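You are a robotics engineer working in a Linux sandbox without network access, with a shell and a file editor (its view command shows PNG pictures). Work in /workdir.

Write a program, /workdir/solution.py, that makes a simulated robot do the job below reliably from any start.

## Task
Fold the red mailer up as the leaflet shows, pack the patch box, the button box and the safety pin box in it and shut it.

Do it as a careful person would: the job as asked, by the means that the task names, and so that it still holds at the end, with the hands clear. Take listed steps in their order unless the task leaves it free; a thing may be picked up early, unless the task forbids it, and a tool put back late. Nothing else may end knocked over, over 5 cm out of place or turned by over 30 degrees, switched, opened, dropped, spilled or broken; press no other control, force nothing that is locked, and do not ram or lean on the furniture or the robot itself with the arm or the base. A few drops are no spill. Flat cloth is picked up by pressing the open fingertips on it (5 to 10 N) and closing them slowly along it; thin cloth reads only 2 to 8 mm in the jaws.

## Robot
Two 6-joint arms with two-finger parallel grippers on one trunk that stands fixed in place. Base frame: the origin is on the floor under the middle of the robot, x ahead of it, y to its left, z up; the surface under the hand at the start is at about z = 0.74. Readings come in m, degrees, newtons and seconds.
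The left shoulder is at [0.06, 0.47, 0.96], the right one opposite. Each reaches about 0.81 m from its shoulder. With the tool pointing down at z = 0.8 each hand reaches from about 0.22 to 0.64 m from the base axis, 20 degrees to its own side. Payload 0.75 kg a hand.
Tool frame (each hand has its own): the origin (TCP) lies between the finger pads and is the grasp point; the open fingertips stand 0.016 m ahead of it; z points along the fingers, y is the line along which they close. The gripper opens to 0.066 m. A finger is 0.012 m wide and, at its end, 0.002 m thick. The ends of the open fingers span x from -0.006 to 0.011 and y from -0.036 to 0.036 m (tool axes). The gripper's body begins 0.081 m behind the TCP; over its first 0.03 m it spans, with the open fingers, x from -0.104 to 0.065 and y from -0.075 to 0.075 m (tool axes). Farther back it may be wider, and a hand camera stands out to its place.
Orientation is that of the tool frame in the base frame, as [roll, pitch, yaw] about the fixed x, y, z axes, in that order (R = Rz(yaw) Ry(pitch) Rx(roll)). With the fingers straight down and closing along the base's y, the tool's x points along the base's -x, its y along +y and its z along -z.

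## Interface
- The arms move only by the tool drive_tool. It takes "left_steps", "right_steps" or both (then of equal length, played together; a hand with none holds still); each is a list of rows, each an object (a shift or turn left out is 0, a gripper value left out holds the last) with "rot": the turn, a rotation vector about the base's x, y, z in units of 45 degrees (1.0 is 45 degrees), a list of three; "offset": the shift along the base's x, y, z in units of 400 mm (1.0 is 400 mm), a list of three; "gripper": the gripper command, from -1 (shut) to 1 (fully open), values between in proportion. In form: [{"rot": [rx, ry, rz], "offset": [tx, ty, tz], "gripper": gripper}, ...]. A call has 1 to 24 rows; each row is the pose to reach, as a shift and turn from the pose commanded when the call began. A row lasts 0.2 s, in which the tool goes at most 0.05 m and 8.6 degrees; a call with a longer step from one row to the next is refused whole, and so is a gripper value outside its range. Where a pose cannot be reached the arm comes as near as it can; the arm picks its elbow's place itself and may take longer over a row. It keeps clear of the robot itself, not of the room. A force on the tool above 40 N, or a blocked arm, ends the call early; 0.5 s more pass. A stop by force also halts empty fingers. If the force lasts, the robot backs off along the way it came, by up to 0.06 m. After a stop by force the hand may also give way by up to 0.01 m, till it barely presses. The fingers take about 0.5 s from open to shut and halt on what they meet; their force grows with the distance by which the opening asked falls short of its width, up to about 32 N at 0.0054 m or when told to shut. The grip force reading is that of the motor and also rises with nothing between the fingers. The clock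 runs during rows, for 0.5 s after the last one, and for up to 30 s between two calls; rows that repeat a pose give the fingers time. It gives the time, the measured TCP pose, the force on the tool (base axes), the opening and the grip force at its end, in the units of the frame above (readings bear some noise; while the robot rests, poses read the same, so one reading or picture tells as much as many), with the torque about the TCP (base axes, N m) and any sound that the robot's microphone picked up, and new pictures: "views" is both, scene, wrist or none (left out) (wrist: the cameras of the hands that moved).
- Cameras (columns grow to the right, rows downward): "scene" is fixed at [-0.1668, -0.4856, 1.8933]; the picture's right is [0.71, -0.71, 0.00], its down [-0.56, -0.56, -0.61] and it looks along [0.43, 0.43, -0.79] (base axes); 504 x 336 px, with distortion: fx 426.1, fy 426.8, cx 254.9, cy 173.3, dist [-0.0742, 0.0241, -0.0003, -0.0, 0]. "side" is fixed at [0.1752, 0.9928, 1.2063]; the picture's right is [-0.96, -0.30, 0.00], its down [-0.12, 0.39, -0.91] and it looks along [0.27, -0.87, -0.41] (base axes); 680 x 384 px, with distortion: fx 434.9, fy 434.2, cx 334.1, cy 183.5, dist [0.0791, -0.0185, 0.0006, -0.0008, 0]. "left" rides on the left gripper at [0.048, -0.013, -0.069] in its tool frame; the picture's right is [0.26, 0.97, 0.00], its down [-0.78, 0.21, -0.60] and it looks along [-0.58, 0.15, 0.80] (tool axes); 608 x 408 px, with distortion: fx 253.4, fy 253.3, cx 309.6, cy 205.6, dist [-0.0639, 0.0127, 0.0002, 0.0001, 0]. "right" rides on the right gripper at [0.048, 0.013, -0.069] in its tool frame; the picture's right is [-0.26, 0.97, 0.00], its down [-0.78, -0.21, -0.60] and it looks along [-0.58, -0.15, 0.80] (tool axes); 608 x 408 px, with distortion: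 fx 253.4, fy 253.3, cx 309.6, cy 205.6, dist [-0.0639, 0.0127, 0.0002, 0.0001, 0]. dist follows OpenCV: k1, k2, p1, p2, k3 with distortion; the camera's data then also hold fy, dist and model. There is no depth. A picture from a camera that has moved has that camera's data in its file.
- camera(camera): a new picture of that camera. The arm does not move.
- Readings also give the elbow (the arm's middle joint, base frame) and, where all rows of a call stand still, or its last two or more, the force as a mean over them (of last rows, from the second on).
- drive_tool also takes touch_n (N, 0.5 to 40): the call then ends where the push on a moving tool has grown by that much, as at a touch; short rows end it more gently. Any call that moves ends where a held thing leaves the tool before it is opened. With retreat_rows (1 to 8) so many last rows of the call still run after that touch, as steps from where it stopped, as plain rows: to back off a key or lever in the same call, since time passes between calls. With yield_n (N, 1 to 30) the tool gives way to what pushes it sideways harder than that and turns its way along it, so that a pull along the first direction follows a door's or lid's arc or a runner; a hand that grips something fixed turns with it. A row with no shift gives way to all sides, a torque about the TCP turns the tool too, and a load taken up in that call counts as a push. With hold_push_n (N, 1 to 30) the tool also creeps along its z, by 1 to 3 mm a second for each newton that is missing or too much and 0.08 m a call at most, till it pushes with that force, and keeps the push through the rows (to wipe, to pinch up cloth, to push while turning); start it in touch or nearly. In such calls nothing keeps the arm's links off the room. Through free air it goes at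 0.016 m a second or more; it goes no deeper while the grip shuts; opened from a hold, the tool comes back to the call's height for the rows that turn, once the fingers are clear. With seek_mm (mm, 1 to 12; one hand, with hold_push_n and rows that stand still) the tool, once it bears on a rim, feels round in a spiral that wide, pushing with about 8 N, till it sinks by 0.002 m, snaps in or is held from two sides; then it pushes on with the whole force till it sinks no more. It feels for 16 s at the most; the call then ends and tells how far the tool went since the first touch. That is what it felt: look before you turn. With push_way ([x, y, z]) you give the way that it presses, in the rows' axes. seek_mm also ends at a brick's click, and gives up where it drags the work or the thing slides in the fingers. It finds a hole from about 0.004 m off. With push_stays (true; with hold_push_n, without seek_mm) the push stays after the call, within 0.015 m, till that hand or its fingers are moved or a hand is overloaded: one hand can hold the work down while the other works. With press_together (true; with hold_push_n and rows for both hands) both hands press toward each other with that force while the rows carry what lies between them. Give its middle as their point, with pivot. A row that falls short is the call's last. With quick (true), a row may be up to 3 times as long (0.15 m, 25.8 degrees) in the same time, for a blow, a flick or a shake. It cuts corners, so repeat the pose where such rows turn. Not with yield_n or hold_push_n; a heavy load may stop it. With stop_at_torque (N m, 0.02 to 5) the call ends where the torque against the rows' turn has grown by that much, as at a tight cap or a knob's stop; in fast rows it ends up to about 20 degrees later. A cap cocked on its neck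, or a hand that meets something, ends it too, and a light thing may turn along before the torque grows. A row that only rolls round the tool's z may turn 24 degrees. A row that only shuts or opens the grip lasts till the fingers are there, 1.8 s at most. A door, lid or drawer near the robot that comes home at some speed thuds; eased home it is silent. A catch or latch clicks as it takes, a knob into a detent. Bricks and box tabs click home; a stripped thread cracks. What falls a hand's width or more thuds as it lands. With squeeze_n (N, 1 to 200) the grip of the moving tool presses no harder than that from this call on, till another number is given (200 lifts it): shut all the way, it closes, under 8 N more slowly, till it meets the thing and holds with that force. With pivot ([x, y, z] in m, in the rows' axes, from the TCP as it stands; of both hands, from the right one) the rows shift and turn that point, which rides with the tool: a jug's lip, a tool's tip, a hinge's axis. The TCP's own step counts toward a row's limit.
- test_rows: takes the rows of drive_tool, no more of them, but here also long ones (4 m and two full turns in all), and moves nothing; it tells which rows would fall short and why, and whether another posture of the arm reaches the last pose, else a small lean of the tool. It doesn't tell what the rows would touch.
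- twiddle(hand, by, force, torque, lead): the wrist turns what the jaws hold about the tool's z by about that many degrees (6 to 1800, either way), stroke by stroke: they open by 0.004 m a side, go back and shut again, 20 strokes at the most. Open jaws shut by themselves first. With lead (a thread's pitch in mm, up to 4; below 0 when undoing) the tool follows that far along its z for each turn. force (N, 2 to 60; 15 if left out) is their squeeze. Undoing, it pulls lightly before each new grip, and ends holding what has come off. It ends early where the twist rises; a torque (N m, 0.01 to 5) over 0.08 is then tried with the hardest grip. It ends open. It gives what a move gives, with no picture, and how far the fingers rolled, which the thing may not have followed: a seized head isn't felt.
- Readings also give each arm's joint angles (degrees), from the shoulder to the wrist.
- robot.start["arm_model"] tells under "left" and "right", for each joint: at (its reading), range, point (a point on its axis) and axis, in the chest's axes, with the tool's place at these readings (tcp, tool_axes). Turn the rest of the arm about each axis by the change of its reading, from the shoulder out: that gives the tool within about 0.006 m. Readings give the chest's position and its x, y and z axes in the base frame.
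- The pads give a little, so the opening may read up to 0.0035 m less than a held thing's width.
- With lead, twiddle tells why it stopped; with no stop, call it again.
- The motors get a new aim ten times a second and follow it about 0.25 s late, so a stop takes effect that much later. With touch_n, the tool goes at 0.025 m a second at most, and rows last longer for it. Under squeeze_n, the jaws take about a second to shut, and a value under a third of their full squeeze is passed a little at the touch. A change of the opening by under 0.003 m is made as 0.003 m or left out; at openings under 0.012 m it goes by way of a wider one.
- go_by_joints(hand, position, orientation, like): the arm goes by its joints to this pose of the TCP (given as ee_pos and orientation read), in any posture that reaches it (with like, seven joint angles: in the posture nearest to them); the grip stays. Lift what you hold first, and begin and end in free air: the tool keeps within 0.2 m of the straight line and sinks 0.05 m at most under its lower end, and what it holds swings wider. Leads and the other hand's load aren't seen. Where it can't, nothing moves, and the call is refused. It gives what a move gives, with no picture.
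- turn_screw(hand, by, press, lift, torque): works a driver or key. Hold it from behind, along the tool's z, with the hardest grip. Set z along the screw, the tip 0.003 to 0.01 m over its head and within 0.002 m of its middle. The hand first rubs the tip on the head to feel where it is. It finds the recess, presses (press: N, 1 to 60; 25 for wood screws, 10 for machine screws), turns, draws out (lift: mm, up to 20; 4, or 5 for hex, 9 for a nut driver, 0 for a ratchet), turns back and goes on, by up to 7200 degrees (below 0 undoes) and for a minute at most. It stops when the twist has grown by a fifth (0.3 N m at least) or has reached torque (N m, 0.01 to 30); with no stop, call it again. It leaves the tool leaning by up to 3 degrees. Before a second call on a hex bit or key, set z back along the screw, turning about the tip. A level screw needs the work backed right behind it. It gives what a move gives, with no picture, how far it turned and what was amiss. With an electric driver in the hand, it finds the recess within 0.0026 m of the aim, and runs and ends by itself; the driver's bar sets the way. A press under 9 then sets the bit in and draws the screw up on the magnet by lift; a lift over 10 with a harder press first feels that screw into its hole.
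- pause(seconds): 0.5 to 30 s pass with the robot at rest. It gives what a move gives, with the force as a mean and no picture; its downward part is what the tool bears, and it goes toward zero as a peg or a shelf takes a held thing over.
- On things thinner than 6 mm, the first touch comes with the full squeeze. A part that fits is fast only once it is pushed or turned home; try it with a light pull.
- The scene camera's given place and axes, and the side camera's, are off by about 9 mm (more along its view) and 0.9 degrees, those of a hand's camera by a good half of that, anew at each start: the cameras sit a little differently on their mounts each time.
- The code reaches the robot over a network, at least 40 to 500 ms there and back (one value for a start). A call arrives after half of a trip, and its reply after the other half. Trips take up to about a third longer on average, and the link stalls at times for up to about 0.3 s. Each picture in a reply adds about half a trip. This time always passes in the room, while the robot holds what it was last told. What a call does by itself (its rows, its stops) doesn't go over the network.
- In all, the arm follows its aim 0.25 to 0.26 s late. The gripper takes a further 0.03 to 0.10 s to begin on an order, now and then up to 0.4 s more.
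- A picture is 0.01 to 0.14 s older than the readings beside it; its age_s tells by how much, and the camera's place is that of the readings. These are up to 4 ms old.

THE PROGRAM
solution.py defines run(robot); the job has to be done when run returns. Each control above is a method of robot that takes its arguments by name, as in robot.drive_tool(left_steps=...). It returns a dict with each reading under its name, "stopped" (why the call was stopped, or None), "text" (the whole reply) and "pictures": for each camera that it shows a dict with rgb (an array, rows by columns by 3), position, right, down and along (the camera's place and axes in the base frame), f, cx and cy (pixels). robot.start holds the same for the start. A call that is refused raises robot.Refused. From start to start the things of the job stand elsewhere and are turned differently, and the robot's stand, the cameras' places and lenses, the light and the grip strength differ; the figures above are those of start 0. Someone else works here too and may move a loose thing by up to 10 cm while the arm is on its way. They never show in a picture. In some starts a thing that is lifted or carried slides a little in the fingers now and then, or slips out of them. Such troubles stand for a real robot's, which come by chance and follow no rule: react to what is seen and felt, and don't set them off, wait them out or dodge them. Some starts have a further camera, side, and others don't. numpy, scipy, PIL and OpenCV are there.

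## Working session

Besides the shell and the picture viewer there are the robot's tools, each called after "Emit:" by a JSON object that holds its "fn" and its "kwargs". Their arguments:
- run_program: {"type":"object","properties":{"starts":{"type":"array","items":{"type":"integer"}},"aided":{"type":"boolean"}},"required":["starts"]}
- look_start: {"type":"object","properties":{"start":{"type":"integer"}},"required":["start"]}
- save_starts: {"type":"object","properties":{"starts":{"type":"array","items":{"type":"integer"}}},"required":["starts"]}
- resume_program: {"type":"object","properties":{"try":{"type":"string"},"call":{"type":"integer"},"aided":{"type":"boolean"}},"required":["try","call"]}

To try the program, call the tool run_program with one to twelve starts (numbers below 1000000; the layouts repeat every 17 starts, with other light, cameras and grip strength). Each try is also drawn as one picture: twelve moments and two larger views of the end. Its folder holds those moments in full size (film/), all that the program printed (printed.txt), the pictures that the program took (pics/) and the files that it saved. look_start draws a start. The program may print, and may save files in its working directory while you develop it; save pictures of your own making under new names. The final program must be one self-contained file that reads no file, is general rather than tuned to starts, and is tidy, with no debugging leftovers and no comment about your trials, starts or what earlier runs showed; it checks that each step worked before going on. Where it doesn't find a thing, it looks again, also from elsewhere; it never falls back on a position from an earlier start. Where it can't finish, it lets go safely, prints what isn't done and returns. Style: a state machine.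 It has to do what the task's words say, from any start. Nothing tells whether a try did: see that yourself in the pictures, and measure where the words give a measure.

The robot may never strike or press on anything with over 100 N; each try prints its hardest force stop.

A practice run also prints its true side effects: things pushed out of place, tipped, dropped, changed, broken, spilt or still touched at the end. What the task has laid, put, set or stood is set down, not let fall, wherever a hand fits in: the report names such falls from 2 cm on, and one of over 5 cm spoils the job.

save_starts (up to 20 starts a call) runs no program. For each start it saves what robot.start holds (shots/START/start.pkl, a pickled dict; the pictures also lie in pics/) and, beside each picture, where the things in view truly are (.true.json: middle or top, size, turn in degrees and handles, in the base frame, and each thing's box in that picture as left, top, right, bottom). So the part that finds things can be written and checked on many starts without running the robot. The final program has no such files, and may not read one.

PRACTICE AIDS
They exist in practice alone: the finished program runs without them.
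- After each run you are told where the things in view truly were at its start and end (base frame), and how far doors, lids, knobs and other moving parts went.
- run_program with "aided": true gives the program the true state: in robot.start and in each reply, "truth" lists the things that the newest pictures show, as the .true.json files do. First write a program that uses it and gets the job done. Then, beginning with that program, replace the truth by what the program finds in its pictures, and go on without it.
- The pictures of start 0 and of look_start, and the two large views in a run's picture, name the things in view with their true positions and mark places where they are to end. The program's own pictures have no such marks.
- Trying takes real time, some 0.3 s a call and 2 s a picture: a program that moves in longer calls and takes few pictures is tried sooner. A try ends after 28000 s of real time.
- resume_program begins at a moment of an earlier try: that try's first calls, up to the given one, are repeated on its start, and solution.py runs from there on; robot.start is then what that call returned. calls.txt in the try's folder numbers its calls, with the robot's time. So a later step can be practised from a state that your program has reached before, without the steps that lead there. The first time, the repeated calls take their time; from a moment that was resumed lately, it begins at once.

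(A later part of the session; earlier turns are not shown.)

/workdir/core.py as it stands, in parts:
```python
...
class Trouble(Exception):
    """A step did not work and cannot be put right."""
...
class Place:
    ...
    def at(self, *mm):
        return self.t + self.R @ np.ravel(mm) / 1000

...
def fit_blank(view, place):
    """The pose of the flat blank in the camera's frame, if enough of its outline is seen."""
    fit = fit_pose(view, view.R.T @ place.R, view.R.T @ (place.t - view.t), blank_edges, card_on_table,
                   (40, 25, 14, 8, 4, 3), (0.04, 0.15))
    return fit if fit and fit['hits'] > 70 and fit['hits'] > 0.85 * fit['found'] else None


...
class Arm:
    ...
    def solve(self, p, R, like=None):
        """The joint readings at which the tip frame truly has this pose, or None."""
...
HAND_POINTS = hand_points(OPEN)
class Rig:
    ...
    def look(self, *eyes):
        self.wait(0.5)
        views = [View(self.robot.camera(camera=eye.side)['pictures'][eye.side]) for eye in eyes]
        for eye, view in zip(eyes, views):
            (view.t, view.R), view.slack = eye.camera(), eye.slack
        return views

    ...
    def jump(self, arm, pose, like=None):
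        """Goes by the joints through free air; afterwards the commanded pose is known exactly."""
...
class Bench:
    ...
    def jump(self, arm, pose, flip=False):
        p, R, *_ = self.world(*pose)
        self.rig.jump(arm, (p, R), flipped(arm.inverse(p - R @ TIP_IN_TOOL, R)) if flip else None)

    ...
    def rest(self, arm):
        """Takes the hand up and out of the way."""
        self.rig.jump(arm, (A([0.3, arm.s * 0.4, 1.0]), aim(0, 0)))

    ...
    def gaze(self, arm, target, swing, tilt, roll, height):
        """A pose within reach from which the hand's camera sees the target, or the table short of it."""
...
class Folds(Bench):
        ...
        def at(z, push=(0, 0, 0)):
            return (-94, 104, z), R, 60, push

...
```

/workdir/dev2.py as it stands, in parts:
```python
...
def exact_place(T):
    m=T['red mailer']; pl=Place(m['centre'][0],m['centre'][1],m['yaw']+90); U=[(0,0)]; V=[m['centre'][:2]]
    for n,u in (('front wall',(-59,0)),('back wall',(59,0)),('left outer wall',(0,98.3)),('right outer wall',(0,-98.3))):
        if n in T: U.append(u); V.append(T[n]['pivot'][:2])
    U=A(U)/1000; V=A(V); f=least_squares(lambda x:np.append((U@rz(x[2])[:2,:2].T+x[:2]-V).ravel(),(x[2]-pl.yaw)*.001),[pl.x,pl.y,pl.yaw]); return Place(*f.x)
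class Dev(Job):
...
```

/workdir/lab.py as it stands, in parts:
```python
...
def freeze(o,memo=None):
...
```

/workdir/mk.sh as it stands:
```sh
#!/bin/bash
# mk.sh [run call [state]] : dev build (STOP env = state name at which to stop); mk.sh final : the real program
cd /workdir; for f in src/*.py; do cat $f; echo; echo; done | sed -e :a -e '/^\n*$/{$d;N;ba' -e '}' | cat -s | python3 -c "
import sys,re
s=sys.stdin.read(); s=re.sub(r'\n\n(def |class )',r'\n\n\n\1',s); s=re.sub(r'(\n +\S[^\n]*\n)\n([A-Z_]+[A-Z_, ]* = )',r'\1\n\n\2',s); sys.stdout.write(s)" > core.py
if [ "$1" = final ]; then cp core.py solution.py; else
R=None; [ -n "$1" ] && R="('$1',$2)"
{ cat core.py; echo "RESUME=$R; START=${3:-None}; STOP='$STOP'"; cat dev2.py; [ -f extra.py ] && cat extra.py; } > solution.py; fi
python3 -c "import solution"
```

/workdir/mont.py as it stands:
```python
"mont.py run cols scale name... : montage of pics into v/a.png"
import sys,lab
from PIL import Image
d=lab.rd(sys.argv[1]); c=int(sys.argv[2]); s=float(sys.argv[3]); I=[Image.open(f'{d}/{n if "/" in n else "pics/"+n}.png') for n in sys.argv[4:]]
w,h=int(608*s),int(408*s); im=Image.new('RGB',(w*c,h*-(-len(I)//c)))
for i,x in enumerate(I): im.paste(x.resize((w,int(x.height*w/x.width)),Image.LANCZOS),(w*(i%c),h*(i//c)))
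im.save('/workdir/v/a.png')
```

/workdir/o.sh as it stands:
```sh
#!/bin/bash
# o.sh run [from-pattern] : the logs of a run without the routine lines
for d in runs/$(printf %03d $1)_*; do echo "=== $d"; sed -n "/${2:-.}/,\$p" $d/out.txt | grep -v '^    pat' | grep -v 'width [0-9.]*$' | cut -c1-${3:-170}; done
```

```bash
cd /workdir && cat lg.py pin.py | cut -c1-250; python3 lg.py 54 362 393 | cut -c1-230; ls runs/054_start10/film runs/054_start10/pics | head -50
```

```text
"lg.py run a b : calls a..b of a run with truth angles"
import sys,pickle,glob,numpy as np,lab
L=pickle.load(open(lab.rd(sys.argv[1])+'/log.pkl','rb')); a,b=int(sys.argv[2]),int(sys.argv[3])
for e in L:
    if a<=e['n']<=b:
        r=e['r']; kw=e['kw']; h='left' if 'left_steps' in kw or kw.get('hand')=='left' else 'right' if 'right_steps' in kw or kw.get('hand')=='right' else None
        s='%d %s t=%s'%(e['n'],e['name'][:5],r.get('time_s'))
        if h: s+=' %s%s'%(h[0],len(kw.get(h+'_steps',[])) or '')
        for k in ('left','right'):
            if k+'_width' in r and (h in (k,None) or len(sys.argv)>4): s+=' %s w%.1f F%s'%(k[0].upper(),r[k+'_width']*1e3,np.round(r[k+'_contact_force']).astype(int))
        T={t['name'].replace('red mailer ',''):t for t in r.get('truth') or []}
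        if 'red mailer' in T: m=T['red mailer']; s+=' @%s %s t%s'%(np.round(np.array(m['centre'])*1e3).astype(int),m['yaw']+90,m['tilt'])
        s+=' '+' '.join('%s=%.0f'%(lab.short(k),v['now']) for k,v in T.items() if abs(v.get('now',0))>1.5)
        print(s, r.get('stopped') or '')
"pin.py run ck side panel a b : tip pose in the true frame of a panel, calls a..b"
import sys,pickle,glob,numpy as np,lab
from solution import *
run,ck,side,panel,a,b=sys.argv[1:7]; d=lab.rd(run); cr,cn=ck.split(':') if ':' in ck else (run,ck)
import solution
i,o=pickle.load(open(lab.rd(cr)+'/ck_%04d.pkl'%int(cn),'rb')); J=lab.thaw(o,vars(solution)); arm=getattr(J,side); ALL={}
for e in pickle.load(open(d+'/log.pkl','rb')):
    r=e['r']; T={t['name'].replace('red mailer ',''):t for t in r.get('truth') or []}; ALL.update(T)
    if int(a)<=e['n']<=int(b) and 'left_width' in r:
        arm.read(r); p,R=arm.tip(); pl=exact_place(T) if 'red mailer' in T else J.place; ang={k:ALL[n]['now'] for k,n in NAMES.items() if n in ALL}
        Rp,tp=panel_frames(ang)[panel]; loc=(pl.local(p)-tp*1000)@Rp; Rl=Rp.T@pl.R.T@R
        chain=[]; k=panel
        while k!='base': chain.append('%s=%.0f%s'%(k,ang.get(k,0),'' if NAMES[k] in T else '?')); k=PANELS[k][0]
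        print(e['n'],'mailer',pl.local(p).round(),'panel',loc.round(),'z',Rl[:,2].round(2).tolist(),'y',Rl[:,1].round(2).tolist(),*chain,'w%.1f'%(arm.width*1e3))
362 go_by t=629.2 l L w65.8 F[-3  2  0] @[376   1 741] -1.0 t0 lfe=91 lbe=90 rfe=91 front=90 
363 drive t=632.2 l11 L w35.7 F[ 2 -1  1] @[376   1 741] -1.0 t0 lfe=91 front=90 lbe=90 back=84 rfe=91 lid=-11 
364 drive t=633.4 l3 L w35.7 F[ 0 -1  2] @[376   1 741] -1.0 t0 lfe=91 front=90 lbe=90 back=84 rfe=91 lid=-11 
365 drive t=634.5 l3 L w35.7 F[ 1  2 -3] @[376   1 741] -1.0 t0 lfe=91 front=90 lbe=90 back=84 rfe=91 lid=-11 
366 drive t=635.7 l3 L w35.7 F[-2  2  1] @[376   1 741] -1.0 t0 lfe=91 front=90 lbe=90 back=84 rfe=91 lid=-11 
367 drive t=637.9 l7 L w1.8 F[ 4 -2 14] @[370   1 742] 0.0 t0 lfe=91 front=88 lbe=90 back=83 rfe=91 lid=-11 
368 go_by t=639.6 r R w0.0 F[0 1 2] @[370   1 742] 0.0 t0 lfe=91 front=88 lbe=90 back=83 rfe=91 
369 drive t=641.2 r5 R w65.8 F[-2 -1  2] @[370   1 742] 0.0 t0 lfe=91 front=88 lbe=90 back=83 rfe=91 rbe=92 
370 drive t=643.8 l10 L w1.8 F[ 3 -4 -2] @[365   3 753] -1.0 t7 lfe=91 front=90 lbe=90 lo=7 back=83 rfe=91 
371 drive t=645.4 r5 R w65.8 F[-1 -1  3] @[365   4 753] -1.0 t7 lfe=91 front=90 lbe=90 lo=7 rfe=91 back=83 rbe=92 
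372 drive t=647.9 l10 L w1.8 F[-1  2  9] @[367   2 742] 0.0 t0 ri=2 lfe=91 rt=3 front=89 ro=6 lbe=90 rfe=91 rbe=92 back=83 
373 drive t=650.9 r12 R w1.8 F[1 3 0] @[366   1 742] 0.0 t0 ri=7 lfe=91 rt=7 front=89 ro=22 lbe=90 rfe=91 rbe=92 back=83 
374 drive t=654.9 r17 R w1.8 F[-4 -5 -6] @[367   2 743] 0.0 t1 ri=7 lfe=91 rt=7 front=89 ro=88 lbe=90 rfe=91 rbe=92 lid=-11 
375 pause t=658.5 L w1.8 F[ 1  2 13] R w1.8 F[-2 -5 -4] @[367   2 743] 0.0 t1 ri=7 lfe=91 rt=7 front=89 ro=88 lbe=90 rfe=91 rbe=92 lid=-11 
376 drive t=662.0 r14 R w29.9 F[ 4  3 -1] @[366   2 742] 0.0 t0 lfe=91 front=89 lbe=90 back=83 ro=46 rfe=91 
377 drive t=665.6 l14 L w35.7 F[ 2 -4  0] @[366   2 741] 0.0 t0 ro=46 lfe=91 rfe=91 rbe=92 lbe=90 
378 go_by t=669.3 l L w35.7 F[ 4 -2 -1] @[366   2 741] 0.0 t0 ro=46 rfe=91 rbe=92 lfe=91 lbe=90 
379 pause t=670.3 L w35.7 F[ 3 -2 -1] R w29.9 F[ 2  2 -2] @[366   2 741] 0.0 t0 ro=46 rfe=91 rbe=92 lfe=91 lbe=90 
380 camer t=None @[366   2 741] 0.0 t0 ro=46 rfe=91 rbe=92 lfe=91 lbe=90 
381 camer t=None @[366   2 741] 0.0 t0 ro=46 rfe=91 rbe=92 lfe=91 lbe=90 
382 camer t=None @[366   2 741] 0.0 t0 ro=46 rfe=91 rbe=92 lfe=91 lbe=90 
383 go_by t=672.8 l L w35.7 F[-2  3  0] @[366   2 741] 0.0 t0 lfe=91 ro=46 rfe=91 rbe=92 lbe=90 
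384 drive t=675.9 l12 L w39.9 F[-3  2  2] @[366   2 741] 0.0 t0 lfe=91 lbe=90 front=89 back=83 
385 drive t=677.1 l3 L w39.8 F[ 1 -2  8] @[366   2 741] 0.0 t0 lfe=91 lbe=90 front=89 back=83 
386 drive t=678.3 l3 L w39.7 F[ 2 -2  7] @[366   2 741] 0.0 t0 lfe=91 lbe=90 front=89 back=83 
387 drive t=679.4 l3 L w39.8 F[ 2 -4  7] @[365   2 741] 0.0 t0 lfe=91 lbe=90 front=89 back=83 
388 drive t=682.0 l9 L w1.8 F[-2 -1 25] @[365   3 741] 0.0 t0 lfe=96 lbe=96 front=89 back=83 
389 go_by t=683.8 r R w29.9 F[1 1 1] @[365   3 741] -1.0 t0 lfe=96 lbe=96 front=89 back=83 ro=45 
390 drive t=685.5 r5 R w65.9 F[-2 -1  2] @[365   3 741] -1.0 t0 lfe=96 lbe=96 front=89 back=83 ro=45 
391 drive t=689.7 r18 R w65.6 F[-4 -4  5] @[365   3 741] -1.0 t0 ri=16 lfe=96 lbe=96 rt=5 rfe=91 ro=76 rbe=92 front=89 
392 drive t=692.2 r17 R w62.1 F[-2 -2  7] @[366   3 741] 0.0 t0 ri=-8 lfe=96 lbe=96 rt=50 rfe=112 ro=91 rbe=95 front=89 back=83 stopped in row 10 (right hand): the force on the tool passed its limit at 40 N (the readings are from 
393 go_by t=692.9 r R w61.9 F[-4 -5  6] @[366   3 741] 0.0 t0 ri=-7 lfe=96 lbe=96 rt=49 rfe=109 ro=91 rbe=95 front=89 back=83 
runs/054_start10/film:
00_0s.png
01_23s.png
02_61s.png
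03_100s.png
04_147s.png
05_183s.png
06_253s.png
07_315s.png
08_471s.png
09_589s.png
10_708s.png
11_761s.png

runs/054_start10/pics:
392_right.json
392_right.png
399_scene.json
399_scene.png
400_right.json
400_right.png
404_scene.json
404_scene.png
405_right.json
405_right.png
406_left.json
406_left.png
426_scene.json
426_scene.png
427_right.json
427_right.png
428_left.json
428_left.png
460_scene.json
460_scene.png
461_right.json
461_right.png
```

View /workdir/runs/054_start10/film.png

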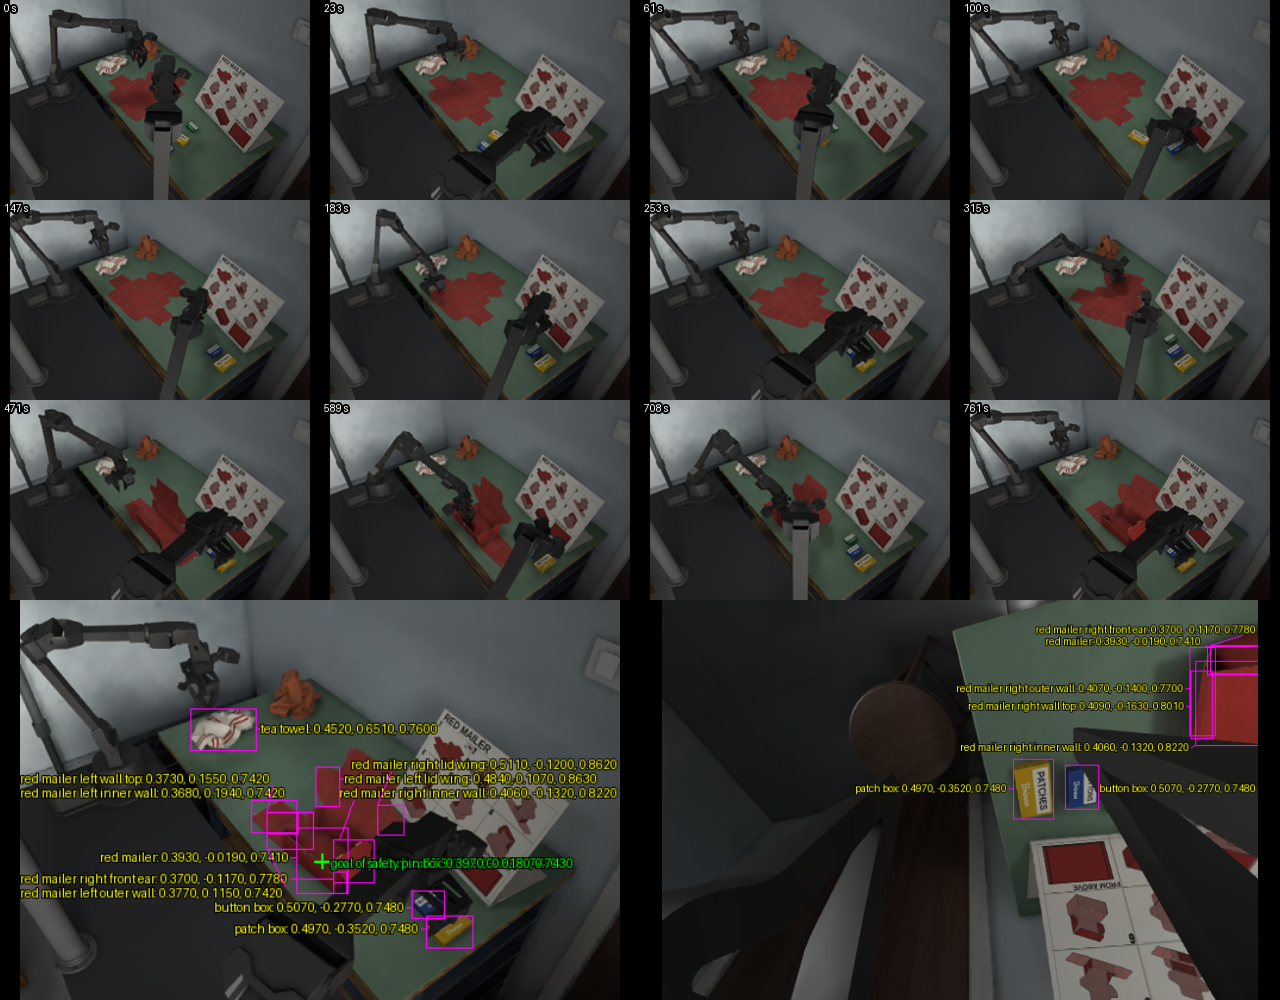

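```bash
cd /workdir && python3 pin.py 54 355 right ri 388 393; python3 pin.py 54 355 left lbe 383 392;python3 pin.py 54 355 left front 363 376 | cut -c1-150; python3 mont.py 54 3 0.7 392_right 399_scene 400_right
```

```text
388 mailer [ -16. -199.  144.] panel [ -16. -272.   25.] z [0.12, 0.98, -0.17] y [0.01, 0.17, 0.99] ri=1 rt=1 ro=46? w29.9
389 mailer [ -23. -251.   98.] panel [ -23. -273.  -42.] z [0.12, 0.97, 0.21] y [0.0, -0.21, 0.98] ri=1 rt=1 ro=45 w29.9
390 mailer [ -22. -228.   85.] panel [ -22. -248.  -34.] z [0.13, 0.96, 0.26] y [-0.0, -0.26, 0.97] ri=1 rt=1 ro=45 w65.9
391 mailer [-23. -94. 101.] panel [ -23. -203.   22.] z [0.12, 0.65, 0.75] y [0.0, -0.76, 0.65] ri=16 rt=5 ro=76 w65.6
392 mailer [-23. -59.  91.] panel [ -23. -209.   17.] z [0.15, 0.48, 0.87] y [0.0, -0.88, 0.48] ri=-8 rt=50 ro=91 w62.1
393 mailer [-23. -60.  91.] panel [ -23. -209.   17.] z [0.15, 0.48, 0.86] y [0.0, -0.87, 0.48] ri=-7 rt=49 ro=91 w61.9
383 mailer [-58. 155. 160.] panel [201. 231. -59.] z [-0.95, -0.32, 0.0] y [-0.0, 0.01, 1.0] lbe=90 back=83? w35.7
384 mailer [13. 98.  9.] panel [ 61. 142.  -2.] z [-0.94, -0.33, 0.0] y [0.0, 0.0, 1.0] lbe=90 back=83 w39.9
385 mailer [14. 98.  9.] panel [ 61. 141.  -2.] z [-0.94, -0.33, 0.01] y [0.0, 0.01, 1.0] lbe=90 back=83 w39.8
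386 mailer [14. 98.  9.] panel [ 61. 141.  -2.] z [-0.94, -0.33, 0.0] y [0.0, 0.01, 1.0] lbe=90 back=83 w39.7
387 mailer [14. 98.  9.] panel [ 61. 141.  -2.] z [-0.94, -0.33, 0.0] y [0.0, 0.0, 1.0] lbe=90 back=83 w39.8
388 mailer [13. 99.  9.] panel [ 60. 141.  -7.] z [-0.94, -0.33, 0.04] y [0.0, 0.1, 1.0] lbe=96 back=83 w1.8
389 mailer [13. 99.  9.] panel [ 60. 141.  -7.] z [-0.94, -0.33, 0.03] y [0.0, 0.09, 1.0] lbe=96 back=83 w1.8
390 mailer [13. 99.  9.] panel [ 60. 141.  -7.] z [-0.94, -0.33, 0.04] y [0.0, 0.09, 1.0] lbe=96 back=83 w1.8
391 mailer [13. 99.  9.] panel [ 60. 141.  -7.] z [-0.94, -0.33, 0.04] y [0.0, 0.09, 1.0] lbe=96 back=83? w1.8
392 mailer [13. 99.  9.] panel [ 60. 141.  -7.] z [-0.94, -0.33, 0.04] y [0.01, 0.09, 1.0] lbe=96 back=83 w1.8
363 mailer [-59.  66.  56.] panel [-114.   66.    2.] z [1.0, 0.0, -0.0] y [-0.0, -0.0, -1.0] front=90 w35.7
364 mailer [-60.  66.  54.] panel [-111.   66.    1.] z [1.0, 0.0, -0.01] y [-0.01, -0.0, -1.0] front=90 w35.7
365 mailer [-60.  65.  56.] panel [-114.   65.    1.] z [1.0, -0.0, -0.0] y [-0.0, -0.0, -1.0] front=90 w35.7
366 mailer [-59.  65.  56.] panel [-114.   65.    2.] z [1.0, 0.0, 0.0] y [0.0, -0.0, -1.0] front=90 w35.7
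367 mailer [-52.  65.  56.] panel [-114.   65.   10.] z [1.0, -0.0, -0.02] y [-0.02, 0.0, -1.0] front=88 w1.8
368 mailer [-52.  65.  56.] panel [-114.   65.   10.] z [1.0, -0.0, -0.02] y [-0.02, 0.0, -1.0] front=88 w1.8
369 mailer [-52.  65.  56.] panel [-114.   65.   10.] z [1.0, -0.0, -0.02] y [-0.02, 0.0, -1.0] front=88 w1.9
370 mailer [-51.  71.  60.] panel [-118.   71.   10.] z [0.99, -0.12, -0.01] y [-0.01, 0.0, -1.0] front=90 w1.8
371 mailer [-51.  71.  60.] panel [-118.   71.   10.] z [0.99, -0.12, -0.01] y [-0.01, 0.0, -1.0] front=90 w1.8
372 mailer [-51.  66.  56.] panel [-114.   66.   11.] z [1.0, -0.0, -0.01] y [-0.01, 0.01, -1.0] front=89 w1.8
373 mailer [-51.  65.  56.] panel [-114.   65.   10.] z [1.0, -0.0, -0.02] y [-0.02, 0.0, -1.0] front=89 w1.8
374 mailer [-51.  66.  57.] panel [-114.   66.   10.] z [1.0, -0.0, -0.01] y [-0.01, 0.01, -1.0] front=89 w1.8
375 mailer [-51.  66.  57.] panel [-114.   66.   10.] z [1.0, 0.0, -0.01] y [-0.01, 0.01, -1.0] front=89 w1.8
376 mailer [-51.  65.  56.] panel [-114.   65.   11.] z [1.0, 0.0, -0.02] y [-0.02, 0.01, -1.0] front=89 w1.8
```

View /workdir/v/a.png

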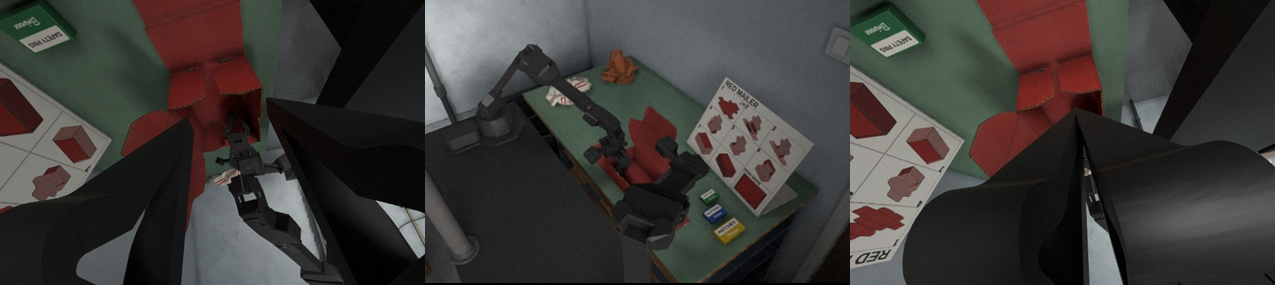

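```bash
cd /workdir
cat > extra.py <<'EOF'
_ts=Dev.take_sights
def ts(self,c):
    ok=_ts(self,c)
    if len(self.places)<2: return ok
    rng=np.random.default_rng(1); P=self.rig.robot; data=[]
    for arm in self.rig.arms:
        n=0
        while n<44:
            way=(rng.uniform(-70,70),rng.choice([-12,0,0,10,25,40,55,60]),rng.uniform(-170,170),rng.uniform(.17,.28)); tg=(rng.uniform(-70,110),rng.uniform(-120,120))
            if way[1]>45 and abs(way[2])<50: way=(way[0],45,*way[2:])
            pose=self.gaze(arm,self.place.at(*tg,0),*way)
            if not pose or (pose[0]+HAND_POINTS@pose[1].T)[:,2].min()<.80: continue
            q=arm.solve(*pose)
            if abs(q[5])>160: continue
            try: self.rig.jump(arm,pose)
            except P.Refused: print('refused'); continue
            view,=self.rig.look(arm); n+=1
            fit=fit_blank(view,self.place); data.append(dict(side=arm.side,q=arm.q.copy(),way=way,tg=tg,fit=fit,dirn=arm.way.copy()))
        self.rest(arm)
    self.rig.look(self.scene)
    r=self.rig.robot; self.rig.robot=None; pickle.dump(dict(data=data,job=lab.freeze(self),true=exact_place(P.ALL).__dict__),open('cal.pkl','wb')); self.rig.robot=r
    raise Trouble('dev stop')
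Dev.take_sights=ts
EOF
./mk.sh
```

```text
(no output)
```

Emit:
{"fn": "run_program", "kwargs": {"starts": [10,13,3,7], "aided": true}}

```text
start 10: the program ran to its end; ended at 591 s after 462 calls; force stops 0; side effects: none; picture: runs/055_start10/film.png
truly, at the start (base frame, m): red mailer middle [0.422, 0.262, 0.741], turned -85.0 degrees; patch box middle [0.42, -0.115, 0.748], turned -75.0 degrees; red mailer inside top [0.426, 0.262, 0.743], turned -85.0 degrees; button box middle [0.332, -0.127, 0.748], turned -79.0 degrees; safety pin box middle [0.519, -0.101, 0.748], turned -88.0 degrees; red mailer front wall middle [0.327, 0.254, 0.741], turned to 0.0 degrees (shut 90.0, open 0.0); red mailer right outer wall middle [0.433, 0.127, 0.741], turned to -0.0 degrees (shut 90.0, open 0.0); red mailer back wall middle [0.518, 0.27, 0.741], turned to -0.0 degrees (shut 90.0, open 0.0); red mailer right front ear middle [0.338, 0.133, 0.741], turned to -0.0 degrees (shut 90.0, open 0.0); red mailer right back ear middle [0.526, 0.148, 0.741], turned to 0.0 degrees (shut 90.0, open 0.0); red mailer right wall top middle [0.436, 0.088, 0.741], turned to 0.0 degrees (shut 90.0, open 0.0); red mailer left outer wall middle [0.412, 0.396, 0.741], turned to -0.0 degrees (shut 90.0, open 0.0); red mailer left front ear middle [0.319, 0.375, 0.741], turned to -0.0 degrees (shut 90.0, open 0.0); red mailer right inner wall middle [0.439, 0.048, 0.741], turned to 0.0 degrees (shut 90.0, open 0.0); red mailer left back ear middle [0.506, 0.39, 0.741], turned to 0.0 degrees (shut 90.0, open 0.0); red mailer lid middle [0.611, 0.277, 0.741], turned to -0.0 degrees (shut 90.0, open 0.0)
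truly, at the end (base frame, m): red mailer middle [0.437, 0.163, 0.742], turned -63.0 degrees; patch box middle [0.498, -0.348, 0.748], turned 1.0 degrees; red mailer inside top [0.441, 0.165, 0.743], turned -63.0 degrees; button box middle [0.507, -0.279, 0.748], turned 1.0 degrees; safety pin box middle [0.54, -0.216, 0.748], turned 0.0 degrees; red mailer left inner wall middle [0.339, 0.353, 0.742], turned to -0.0 degrees (shut 90.0, open 0.0); red mailer left wall top middle [0.357, 0.318, 0.742], turned to 0.0 degrees (shut 90.0, open 0.0); red mailer left outer wall middle [0.375, 0.283, 0.742], turned to 0.0 degrees (shut 90.0, open 0.0); red mailer left front ear middle [0.298, 0.228, 0.742], turned to 0.0 degrees (shut 90.0, open 0.0); red mailer left back ear middle [0.465, 0.314, 0.742], turned to 0.0 degrees (shut 90.0, open 0.0); red mailer left lid wing middle [0.553, 0.352, 0.742], turned to 0.0 degrees (shut 90.0, open 0.0); tea towel middle [0.452, 0.651, 0.76], its own corners [[0.495, 0.638, 0.741], [0.531, 0.758, 0.742], [0.454, 0.738, 0.742], [0.337, 0.594, 0.741]], 24% lying open; red mailer front wall middle [0.352, 0.119, 0.742], turned to -0.0 degrees (shut 90.0, open 0.0); red mailer back wall middle [0.522, 0.207, 0.742], turned to 0.0 degrees (shut 90.0, open 0.0); red mailer lid middle [0.605, 0.25, 0.741], turned to 0.0 degrees (shut 90.0, open 0.0)
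truly, parts that move: red mailer front wall turns from 90 (shut) to 0 (open) degrees: 0 at the start, 0 to 0 on the way, -0 at the end; red mailer right outer wall turns from 90 (shut) to 0 (open) degrees: -0 at the start, -0 to -0 on the way, -0 at the end; red mailer back wall turns from 90 (shut) to 0 (open) degrees: -0 at the start, -0 to -0 on the way, 0 at the end; red mailer right front ear turns from 90 (shut) to 0 (open) degrees: -0 at the start, -0 to -0 on the way, 0 at the end; red mailer right back ear turns from 90 (shut) to 0 (open) degrees: 0 at the start, 0 to 0 on the way, 0 at the end; red mailer right wall top turns from 90 (shut) to 0 (open) degrees: 0 at the start, 0 to 0 on the way, 0 at the end; red mailer left outer wall turns from 90 (shut) to 0 (open) degrees: -0 at the start, -0 to -0 on the way, 0 at the end; red mailer left front ear turns from 90 (shut) to 0 (open) degrees: -0 at the start, -0 to -0 on the way, 0 at the end

start 13: the program ran to its end; ended at 686 s after 497 calls; force stops 0; side effects: none; picture: runs/055_start13/film.png
truly, at the start (base frame, m): red mailer middle [0.425, 0.293, 0.741], turned -77.0 degrees; patch box middle [0.415, -0.044, 0.748], turned -91.0 degrees; red mailer inside top [0.429, 0.294, 0.743], turned -77.0 degrees; button box middle [0.345, -0.085, 0.748], turned -82.0 degrees; safety pin box middle [0.497, -0.052, 0.748], turned -58.0 degrees; red mailer right inner wall middle [0.474, 0.084, 0.741], turned to 0.0 degrees (shut 90.0, open 0.0); red mailer right front ear middle [0.362, 0.153, 0.741], turned to -0.0 degrees (shut 90.0, open 0.0); red mailer right wall top middle [0.465, 0.123, 0.741], turned to 0.0 degrees (shut 90.0, open 0.0); red mailer right outer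 wall middle [0.456, 0.161, 0.741], turned to -0.0 degrees (shut 90.0, open 0.0); red mailer front wall middle [0.333, 0.271, 0.741], turned to 0.0 degrees (shut 90.0, open 0.0); red mailer left front ear middle [0.306, 0.389, 0.741], turned to -0.0 degrees (shut 90.0, open 0.0); red mailer right back ear middle [0.545, 0.196, 0.741], turned to 0.0 degrees (shut 90.0, open 0.0); red mailer left outer wall middle [0.394, 0.424, 0.741], turned to -0.0 degrees (shut 90.0, open 0.0); red mailer back wall middle [0.518, 0.315, 0.741], turned to -0.0 degrees (shut 90.0, open 0.0); red mailer left wall top middle [0.385, 0.463, 0.741], turned to 0.0 degrees (shut 90.0, open 0.0); red mailer left back ear middle [0.489, 0.433, 0.741], turned to 0.0 degrees (shut 90.0, open 0.0)
truly, at the end (base frame, m): red mailer middle [0.447, 0.166, 0.742], turned -61.0 degrees; patch box middle [0.533, -0.207, 0.748], turned 0.0 degrees; red mailer inside top [0.45, 0.168, 0.743], turned -61.0 degrees; button box middle [0.511, -0.282, 0.748], turned 0.0 degrees; safety pin box middle [0.582, -0.282, 0.748], turned 0.0 degrees; red mailer left inner wall middle [0.341, 0.353, 0.742], turned to 0.0 degrees (shut 90.0, open 0.0); red mailer left wall top middle [0.361, 0.318, 0.742], turned to 0.0 degrees (shut 90.0, open 0.0); red mailer left outer wall middle [0.38, 0.284, 0.742], turned to 0.0 degrees (shut 90.0, open 0.0); red mailer left front ear middle [0.305, 0.226, 0.742], turned to 0.0 degrees (shut 90.0, open 0.0); red mailer left back ear middle [0.469, 0.318, 0.742], turned to 0.0 degrees (shut 90.0, open 0.0); red mailer left lid wing middle [0.555, 0.359, 0.742], turned to 0.0 degrees (shut 90.0, open 0.0); red mailer front wall middle [0.364, 0.119, 0.742], turned to -0.0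 degrees (shut 90.0, open 0.0); red mailer back wall middle [0.53, 0.213, 0.742], turned to -0.0 degrees (shut 90.0, open 0.0); tea towel middle [0.452, 0.701, 0.76], its own corners [[0.495, 0.688, 0.741], [0.531, 0.808, 0.742], [0.454, 0.788, 0.742], [0.337, 0.644, 0.741]], 24% lying open; red mailer lid middle [0.612, 0.259, 0.742], turned to 0.0 degrees (shut 90.0, open 0.0)
truly, parts that move: red mailer right inner wall turns from 90 (shut) to 0 (open) degrees: 0 at the start, 0 to 0 on the way, -0 at the end; red mailer right front ear turns from 90 (shut) to 0 (open) degrees: -0 at the start, -0 to -0 on the way, 0 at the end; red mailer right wall top turns from 90 (shut) to 0 (open) degrees: 0 at the start, 0 to 0 on the way, 0 at the end; red mailer right outer wall turns from 90 (shut) to 0 (open) degrees: -0 at the start, -0 to -0 on the way, -0 at the end; red mailer front wall turns from 90 (shut) to 0 (open) degrees: 0 at the start, 0 to 0 on the way, -0 at the end; red mailer left front ear turns from 90 (shut) to 0 (open) degrees: -0 at the start, -0 to 0.1 on the way, 0 at the end; red mailer right back ear turns from 90 (shut) to 0 (open) degrees: 0 at the start, 0 to 0 on the way, 0 at the end; red mailer left outer wall turns from 90 (shut) to 0 (open) degrees: -0 at the start, -0 to -0 on the way, 0 at the end

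start 3: the program ran to its end; ended at 666 s after 485 calls; force stops 0; side effects: none; picture: runs/055_start3/film.png
truly, at the start (base frame, m): red mailer middle [0.415, 0.36, 0.741], turned -83.0 degrees; patch box middle [0.443, -0.029, 0.748], turned -79.0 degrees; red mailer inside top [0.419, 0.36, 0.743], turned -83.0 degrees; button box middle [0.324, -0.013, 0.748], turned -103.0 degrees; safety pin box middle [0.529, -0.011, 0.748], turned -102.0 degrees; red mailer right inner wall middle [0.441, 0.147, 0.741], turned to 0.0 degrees (shut 90.0, open 0.0); red mailer right front ear middle [0.336, 0.228, 0.741], turned to -0.0 degrees (shut 90.0, open 0.0); red mailer right wall top middle [0.436, 0.186, 0.741], turned to 0.0 degrees (shut 90.0, open 0.0); red mailer right outer wall middle [0.431, 0.226, 0.741], turned to -0.0 degrees (shut 90.0, open 0.0); red mailer front wall middle [0.321, 0.348, 0.741], turned to 0.0 degrees (shut 90.0, open 0.0); red mailer right back ear middle [0.523, 0.25, 0.741], turned to 0.0 degrees (shut 90.0, open 0.0); red mailer left front ear middle [0.307, 0.469, 0.741], turned to -0.0 degrees (shut 90.0, open 0.0); red mailer back wall middle [0.51, 0.371, 0.741], turned to -0.0 degrees (shut 90.0, open 0.0); red mailer left outer wall middle [0.399, 0.494, 0.741], turned to -0.0 degrees (shut 90.0, open 0.0)
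truly, at the end (base frame, m): red mailer middle [0.432, 0.183, 0.742], turned -56.0 degrees; patch box middle [0.539, -0.204, 0.748], turned 0.0 degrees; red mailer inside top [0.436, 0.185, 0.743], turned -56.0 degrees; button box middle [0.514, -0.275, 0.748], turned 0.0 degrees; safety pin box middle [0.595, -0.272, 0.748], turned 180.0 degrees; red mailer left inner wall middle [0.313, 0.361, 0.742], turned to 0.0 degrees (shut 90.0, open 0.0); red mailer left wall top middle [0.335, 0.328, 0.742], turned to 0.0 degrees (shut 90.0, open 0.0); red mailer left outer wall middle [0.357, 0.295, 0.742], turned to 0.0 degrees (shut 90.0, open 0.0); red mailer left back ear middle [0.443, 0.336, 0.742], turned to 0.0 degrees (shut 90.0, open 0.0); red mailer left front ear middle [0.286, 0.231, 0.742], turned to 0.0 degrees (shut 90.0, open 0.0); red mailer left lid wing middle [0.526, 0.383, 0.742], turned to 0.0 degrees (shut 90.0, open 0.0); red mailer back wall middle [0.512, 0.236, 0.742], turned to -0.0 degrees (shut 90.0, open 0.0); red mailer front wall middle [0.353, 0.13, 0.742], turned to -0.0 degrees (shut 90.0, open 0.0); red mailer lid middle [0.589, 0.289, 0.742], turned to 0.0 degrees (shut 90.0, open 0.0)
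truly, parts that move: red mailer right inner wall turns from 90 (shut) to 0 (open) degrees: 0 at the start, 0 to 0 on the way, -0 at the end; red mailer right front ear turns from 90 (shut) to 0 (open) degrees: -0 at the start, -0 to -0 on the way, 0 at the end; red mailer right wall top turns from 90 (shut) to 0 (open) degrees: 0 at the start, 0 to 0 on the way, 0 at the end; red mailer right outer wall turns from 90 (shut) to 0 (open) degrees: -0 at the start, -0 to -0 on the way, -0 at the end; red mailer front wall turns from 90 (shut) to 0 (open) degrees: 0 at the start, 0 to 0 on the way, -0 at the end; red mailer right back ear turns from 90 (shut) to 0 (open) degrees: 0 at the start, 0 to 0 on the way, 0 at the end; red mailer left front ear turns from 90 (shut) to 0 (open) degrees: -0 at the start, -0 to -0 on the way, 0 at the end; red mailer back wall turns from 90 (shut) to 0 (open) degrees: -0 at the start, -0 to -0 on the way, -0 at the end

start 7: the program ran to its end; ended at 875 s after 558 calls; force stops 0; side effects: none; picture: runs/055_start7/film.png
truly, at the start (base frame, m): red mailer middle [0.415, 0.293, 0.741], turned -85.0 degrees; patch box middle [0.455, -0.036, 0.748], turned -94.0 degrees; red mailer inside top [0.419, 0.293, 0.743], turned -85.0 degrees; button box middle [0.345, -0.072, 0.748], turned -85.0 degrees; safety pin box middle [0.531, -0.058, 0.748], turned -77.0 degrees; red mailer right inner wall middle [0.435, 0.079, 0.741], turned to 0.0 degrees (shut 90.0, open 0.0); red mailer right wall top middle [0.431, 0.118, 0.741], turned to 0.0 degrees (shut 90.0, open 0.0); red mailer right front ear middle [0.332, 0.163, 0.741], turned to -0.0 degrees (shut 90.0, open 0.0); red mailer right outer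 wall middle [0.427, 0.158, 0.741], turned to -0.0 degrees (shut 90.0, open 0.0); red mailer front wall middle [0.32, 0.284, 0.741], turned to 0.0 degrees (shut 90.0, open 0.0); red mailer back wall middle [0.51, 0.301, 0.741], turned to -0.0 degrees (shut 90.0, open 0.0); red mailer left front ear middle [0.31, 0.405, 0.741], turned to -0.0 degrees (shut 90.0, open 0.0); red mailer left outer wall middle [0.403, 0.427, 0.741], turned to -0.0 degrees (shut 90.0, open 0.0); red mailer right back ear middle [0.52, 0.18, 0.741], turned to 0.0 degrees (shut 90.0, open 0.0); red mailer left back ear middle [0.498, 0.422, 0.741], turned to 0.0 degrees (shut 90.0, open 0.0); red mailer left wall top middle [0.399, 0.467, 0.741], turned to 0.0 degrees (shut 90.0, open 0.0)
truly, at the end (base frame, m): red mailer middle [0.437, 0.165, 0.742], turned -60.0 degrees; patch box middle [0.54, -0.203, 0.748], turned 0.0 degrees; red mailer inside top [0.441, 0.167, 0.743], turned -60.0 degrees; button box middle [0.507, -0.273, 0.748], turned 0.0 degrees; safety pin box middle [0.59, -0.272, 0.748], turned 180.0 degrees; red mailer left inner wall middle [0.33, 0.35, 0.742], turned to 0.0 degrees (shut 90.0, open 0.0); red mailer left wall top middle [0.349, 0.316, 0.742], turned to 0.0 degrees (shut 90.0, open 0.0); red mailer left outer wall middle [0.369, 0.281, 0.742], turned to 0.0 degrees (shut 90.0, open 0.0); red mailer left back ear middle [0.458, 0.317, 0.742], turned to 0.0 degrees (shut 90.0, open 0.0); red mailer left front ear middle [0.295, 0.222, 0.742], turned to 0.0 degrees (shut 90.0, open 0.0); red mailer left lid wing middle [0.544, 0.359, 0.742], turned to 0.0 degrees (shut 90.0, open 0.0); red mailer back wall middle [0.52, 0.213, 0.742], turned to -0.0 degrees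 (shut 90.0, open 0.0); red mailer front wall middle [0.355, 0.117, 0.742], turned to -0.0 degrees (shut 90.0, open 0.0); tea towel middle [0.452, 0.701, 0.76], its own corners [[0.495, 0.688, 0.741], [0.531, 0.808, 0.742], [0.454, 0.788, 0.742], [0.337, 0.644, 0.741]], 24% lying open; red mailer lid middle [0.601, 0.26, 0.741], turned to 0.0 degrees (shut 90.0, open 0.0)
truly, parts that move: red mailer right inner wall turns from 90 (shut) to 0 (open) degrees: 0 at the start, 0 to 0 on the way, 0 at the end; red mailer right wall top turns from 90 (shut) to 0 (open) degrees: 0 at the start, 0 to 0 on the way, 0 at the end; red mailer right front ear turns from 90 (shut) to 0 (open) degrees: -0 at the start, -0 to -0 on the way, 0 at the end; red mailer right outer wall turns from 90 (shut) to 0 (open) degrees: -0 at the start, -0 to -0 on the way, -0 at the end; red mailer front wall turns from 90 (shut) to 0 (open) degrees: 0 at the start, 0 to 0 on the way, -0 at the end; red mailer back wall turns from 90 (shut) to 0 (open) degrees: -0 at the start, -0 to -0 on the way, -0 at the end; red mailer left front ear turns from 90 (shut) to 0 (open) degrees: -0 at the start, -0 to -0 on the way, 0 at the end; red mailer left outer wall turns from 90 (shut) to 0 (open) degrees: -0 at the start, -0 to -0 on the way, 0 at the end
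```

```bash
cd /workdir && ./o.sh 55 'survey|sights|FAILED|stopped|Gave|Error|real|refused' | cut -c1-200
```

```text
=== runs/055_start10
=== runs/055_start13
=== runs/055_start3
=== runs/055_start7
```

```bash
cd /workdir && cat o.sh; for s in 10 13 3 7; do echo == $s; grep -E 'survey|sights|FAILED|stopped|Error|real|refused' runs/055_start$s/out.txt | cut -c1-170; done
```

```text
#!/bin/bash
# o.sh run [from-pattern] : the logs of a run without the routine lines
for d in runs/$(printf %03d $1)_*; do echo "=== $d"; sed -n "/${2:-.}/,\$p" $d/out.txt | grep -v '^    pat' | grep -v 'width [0-9.]*$' | cut -c1-${3:-170}; done
== 10
   sights [2, 8, 5] fingers [8, 5] miss 1.53 (0.422 0.262 5) err 1.2 5.3 -0.4 [ 0.5 -0.2  0.3 -2.7 -1.2 -1.4] [-1.6 -0.1 -0.2  5.1  0.6  1. ]
   [136] survey (0.422 0.262 5) err 1.6 5.3 -0.3 h537/633 v0.8 
   [148] survey (0.437 0.163 27) err 5.0 3.7 -0.0 h488/632 v1.0 
   sights [4, 12, 13] fingers [12, 12] miss 0.87 (0.437 0.163 27) err 2.0 2.6 -0.3 [ 0.9 -0.1  0.1 -2.8 -1.  -1.1] [-1.8 -0.3 -0.4  5.3  1.3  0.9]
real time 663 s
== 13
   sights [2, 8, 5] fingers [8, 5] miss 1.79 (0.425 0.293 13) err -5.6 3.2 0.4 [ 0.1  0.2  0.1 -0.9  1.5  1.2] [ 0.2 -0.1 -0.2  1.8 -1.   3.4]
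   FAILED set the safety pin box aside 
   [140] survey (0.425 0.293 13) err -5.9 3.5 0.3 h517/626 v0.7 
   [152] survey (0.450 0.190 34) err -3.8 4.1 0.3 h487/639 v0.9 
   [157] survey (0.450 0.190 34) err -4.0 4.9 0.3 h486/628 v0.8 
   [169] survey (0.451 0.173 34) err -3.5 4.2 0.3 h483/641 v0.9 
   [174] survey (0.451 0.173 34) err -3.8 5.0 0.3 h495/630 v0.8 
   [183] survey (0.447 0.166 29) err -3.8 3.9 0.3 h502/641 v0.9 
   sights [4, 12, 12] fingers [12, 13] miss 1.51 (0.447 0.166 29) err -2.7 5.4 0.3 [ 0.   0.3  0.1 -0.9  1.5  1.2] [ 0.2 -0.1 -0.2  1.7 -0.8  3.4]
real time 751 s
== 3
   sights [2, 8, 5] fingers [8, 5] miss 1.50 (0.415 0.360 7) err -1.9 -0.5 -0.4 [ 0.3 -0.1  0.2 -0.7 -0.   0. ] [-0.3  0.2  0.1  0.5  0.9  0.8]
   [133] survey (0.415 0.360 7) err -2.3 -0.6 -0.4 h513/642 v0.8 
   [143] survey (0.438 0.219 38) err -2.7 1.1 -0.2 h539/655 v1.0 
   [148] survey (0.438 0.219 38) err -2.7 0.7 -0.2 h507/644 v0.8 
   [157] survey (0.437 0.195 40) err -2.5 1.2 -0.1 h543/657 v1.0 
   [162] survey (0.437 0.195 40) err -2.5 0.8 -0.1 h519/644 v0.8 
   [171] survey (0.432 0.183 34) err -2.6 1.1 -0.3 h545/650 v1.0 
   sights [4, 12, 13] fingers [12, 12] miss 0.62 (0.432 0.183 34) err -3.0 0.5 -0.4 [ 0.6 -0.   0.2 -0.7 -0.1  0.2] [-0.3 -0.3  0.6  0.3  1.4  1. ]
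real time 744 s
== 7
   sights [2, 8, 5] fingers [8, 5] miss 1.16 (0.415 0.293 5) err 1.6 0.8 -0.1 [-0.1 -0.1  0.1 -0.  -0.5 -0.5] [-0.3  0.3 -0.   0.1  0.1 -2. ]
   FAILED set the safety pin box aside 
   [138] survey (0.415 0.293 5) err 1.8 -0.5 -0.1 h548/631 v0.7 
   [148] survey (0.430 0.211 22) err 2.6 -0.3 -0.1 h498/641 v0.9 
   [153] survey (0.430 0.211 22) err 1.8 -0.9 -0.2 h501/632 v0.7 
   [165] survey (0.437 0.190 28) err 2.3 -0.4 0.0 h484/634 v0.9 
   [170] survey (0.437 0.190 28) err 1.8 -0.9 -0.0 h492/634 v0.8 
   [179] survey (0.438 0.174 32) err 2.4 -0.5 -0.1 h469/638 v0.9 
   [184] survey (0.438 0.174 32) err 1.9 -1.2 -0.2 h490/629 v0.8 
   [196] survey (0.440 0.175 32) err 2.5 -0.6 -0.1 h473/639 v0.9 
   FAILED slide the blank 
   [201] survey (0.440 0.175 32) err 1.8 -1.3 -0.2 h492/629 v0.8 
   [213] survey (0.437 0.174 33) err 2.2 -0.6 -0.1 h467/637 v0.9 
   [218] survey (0.437 0.174 33) err 1.6 -1.5 -0.1 h483/630 v0.8 
   [227] survey (0.442 0.174 32) err 2.3 -0.5 0.1 h475/639 v0.9 
   [232] survey (0.442 0.174 32) err 1.9 -1.3 0.0 h495/629 v0.8 
   [244] survey (0.437 0.165 30) err 2.5 -0.6 -0.0 h496/641 v0.9 
   sights [4, 12, 13] fingers [12, 12] miss 1.56 (0.437 0.165 30) err 0.7 0.2 -0.1 [-0.   0.   0.1 -0.  -0.5 -0.5] [-0.2  0.2  0.   0.1  0.2 -1.9]
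real time 931 s
```

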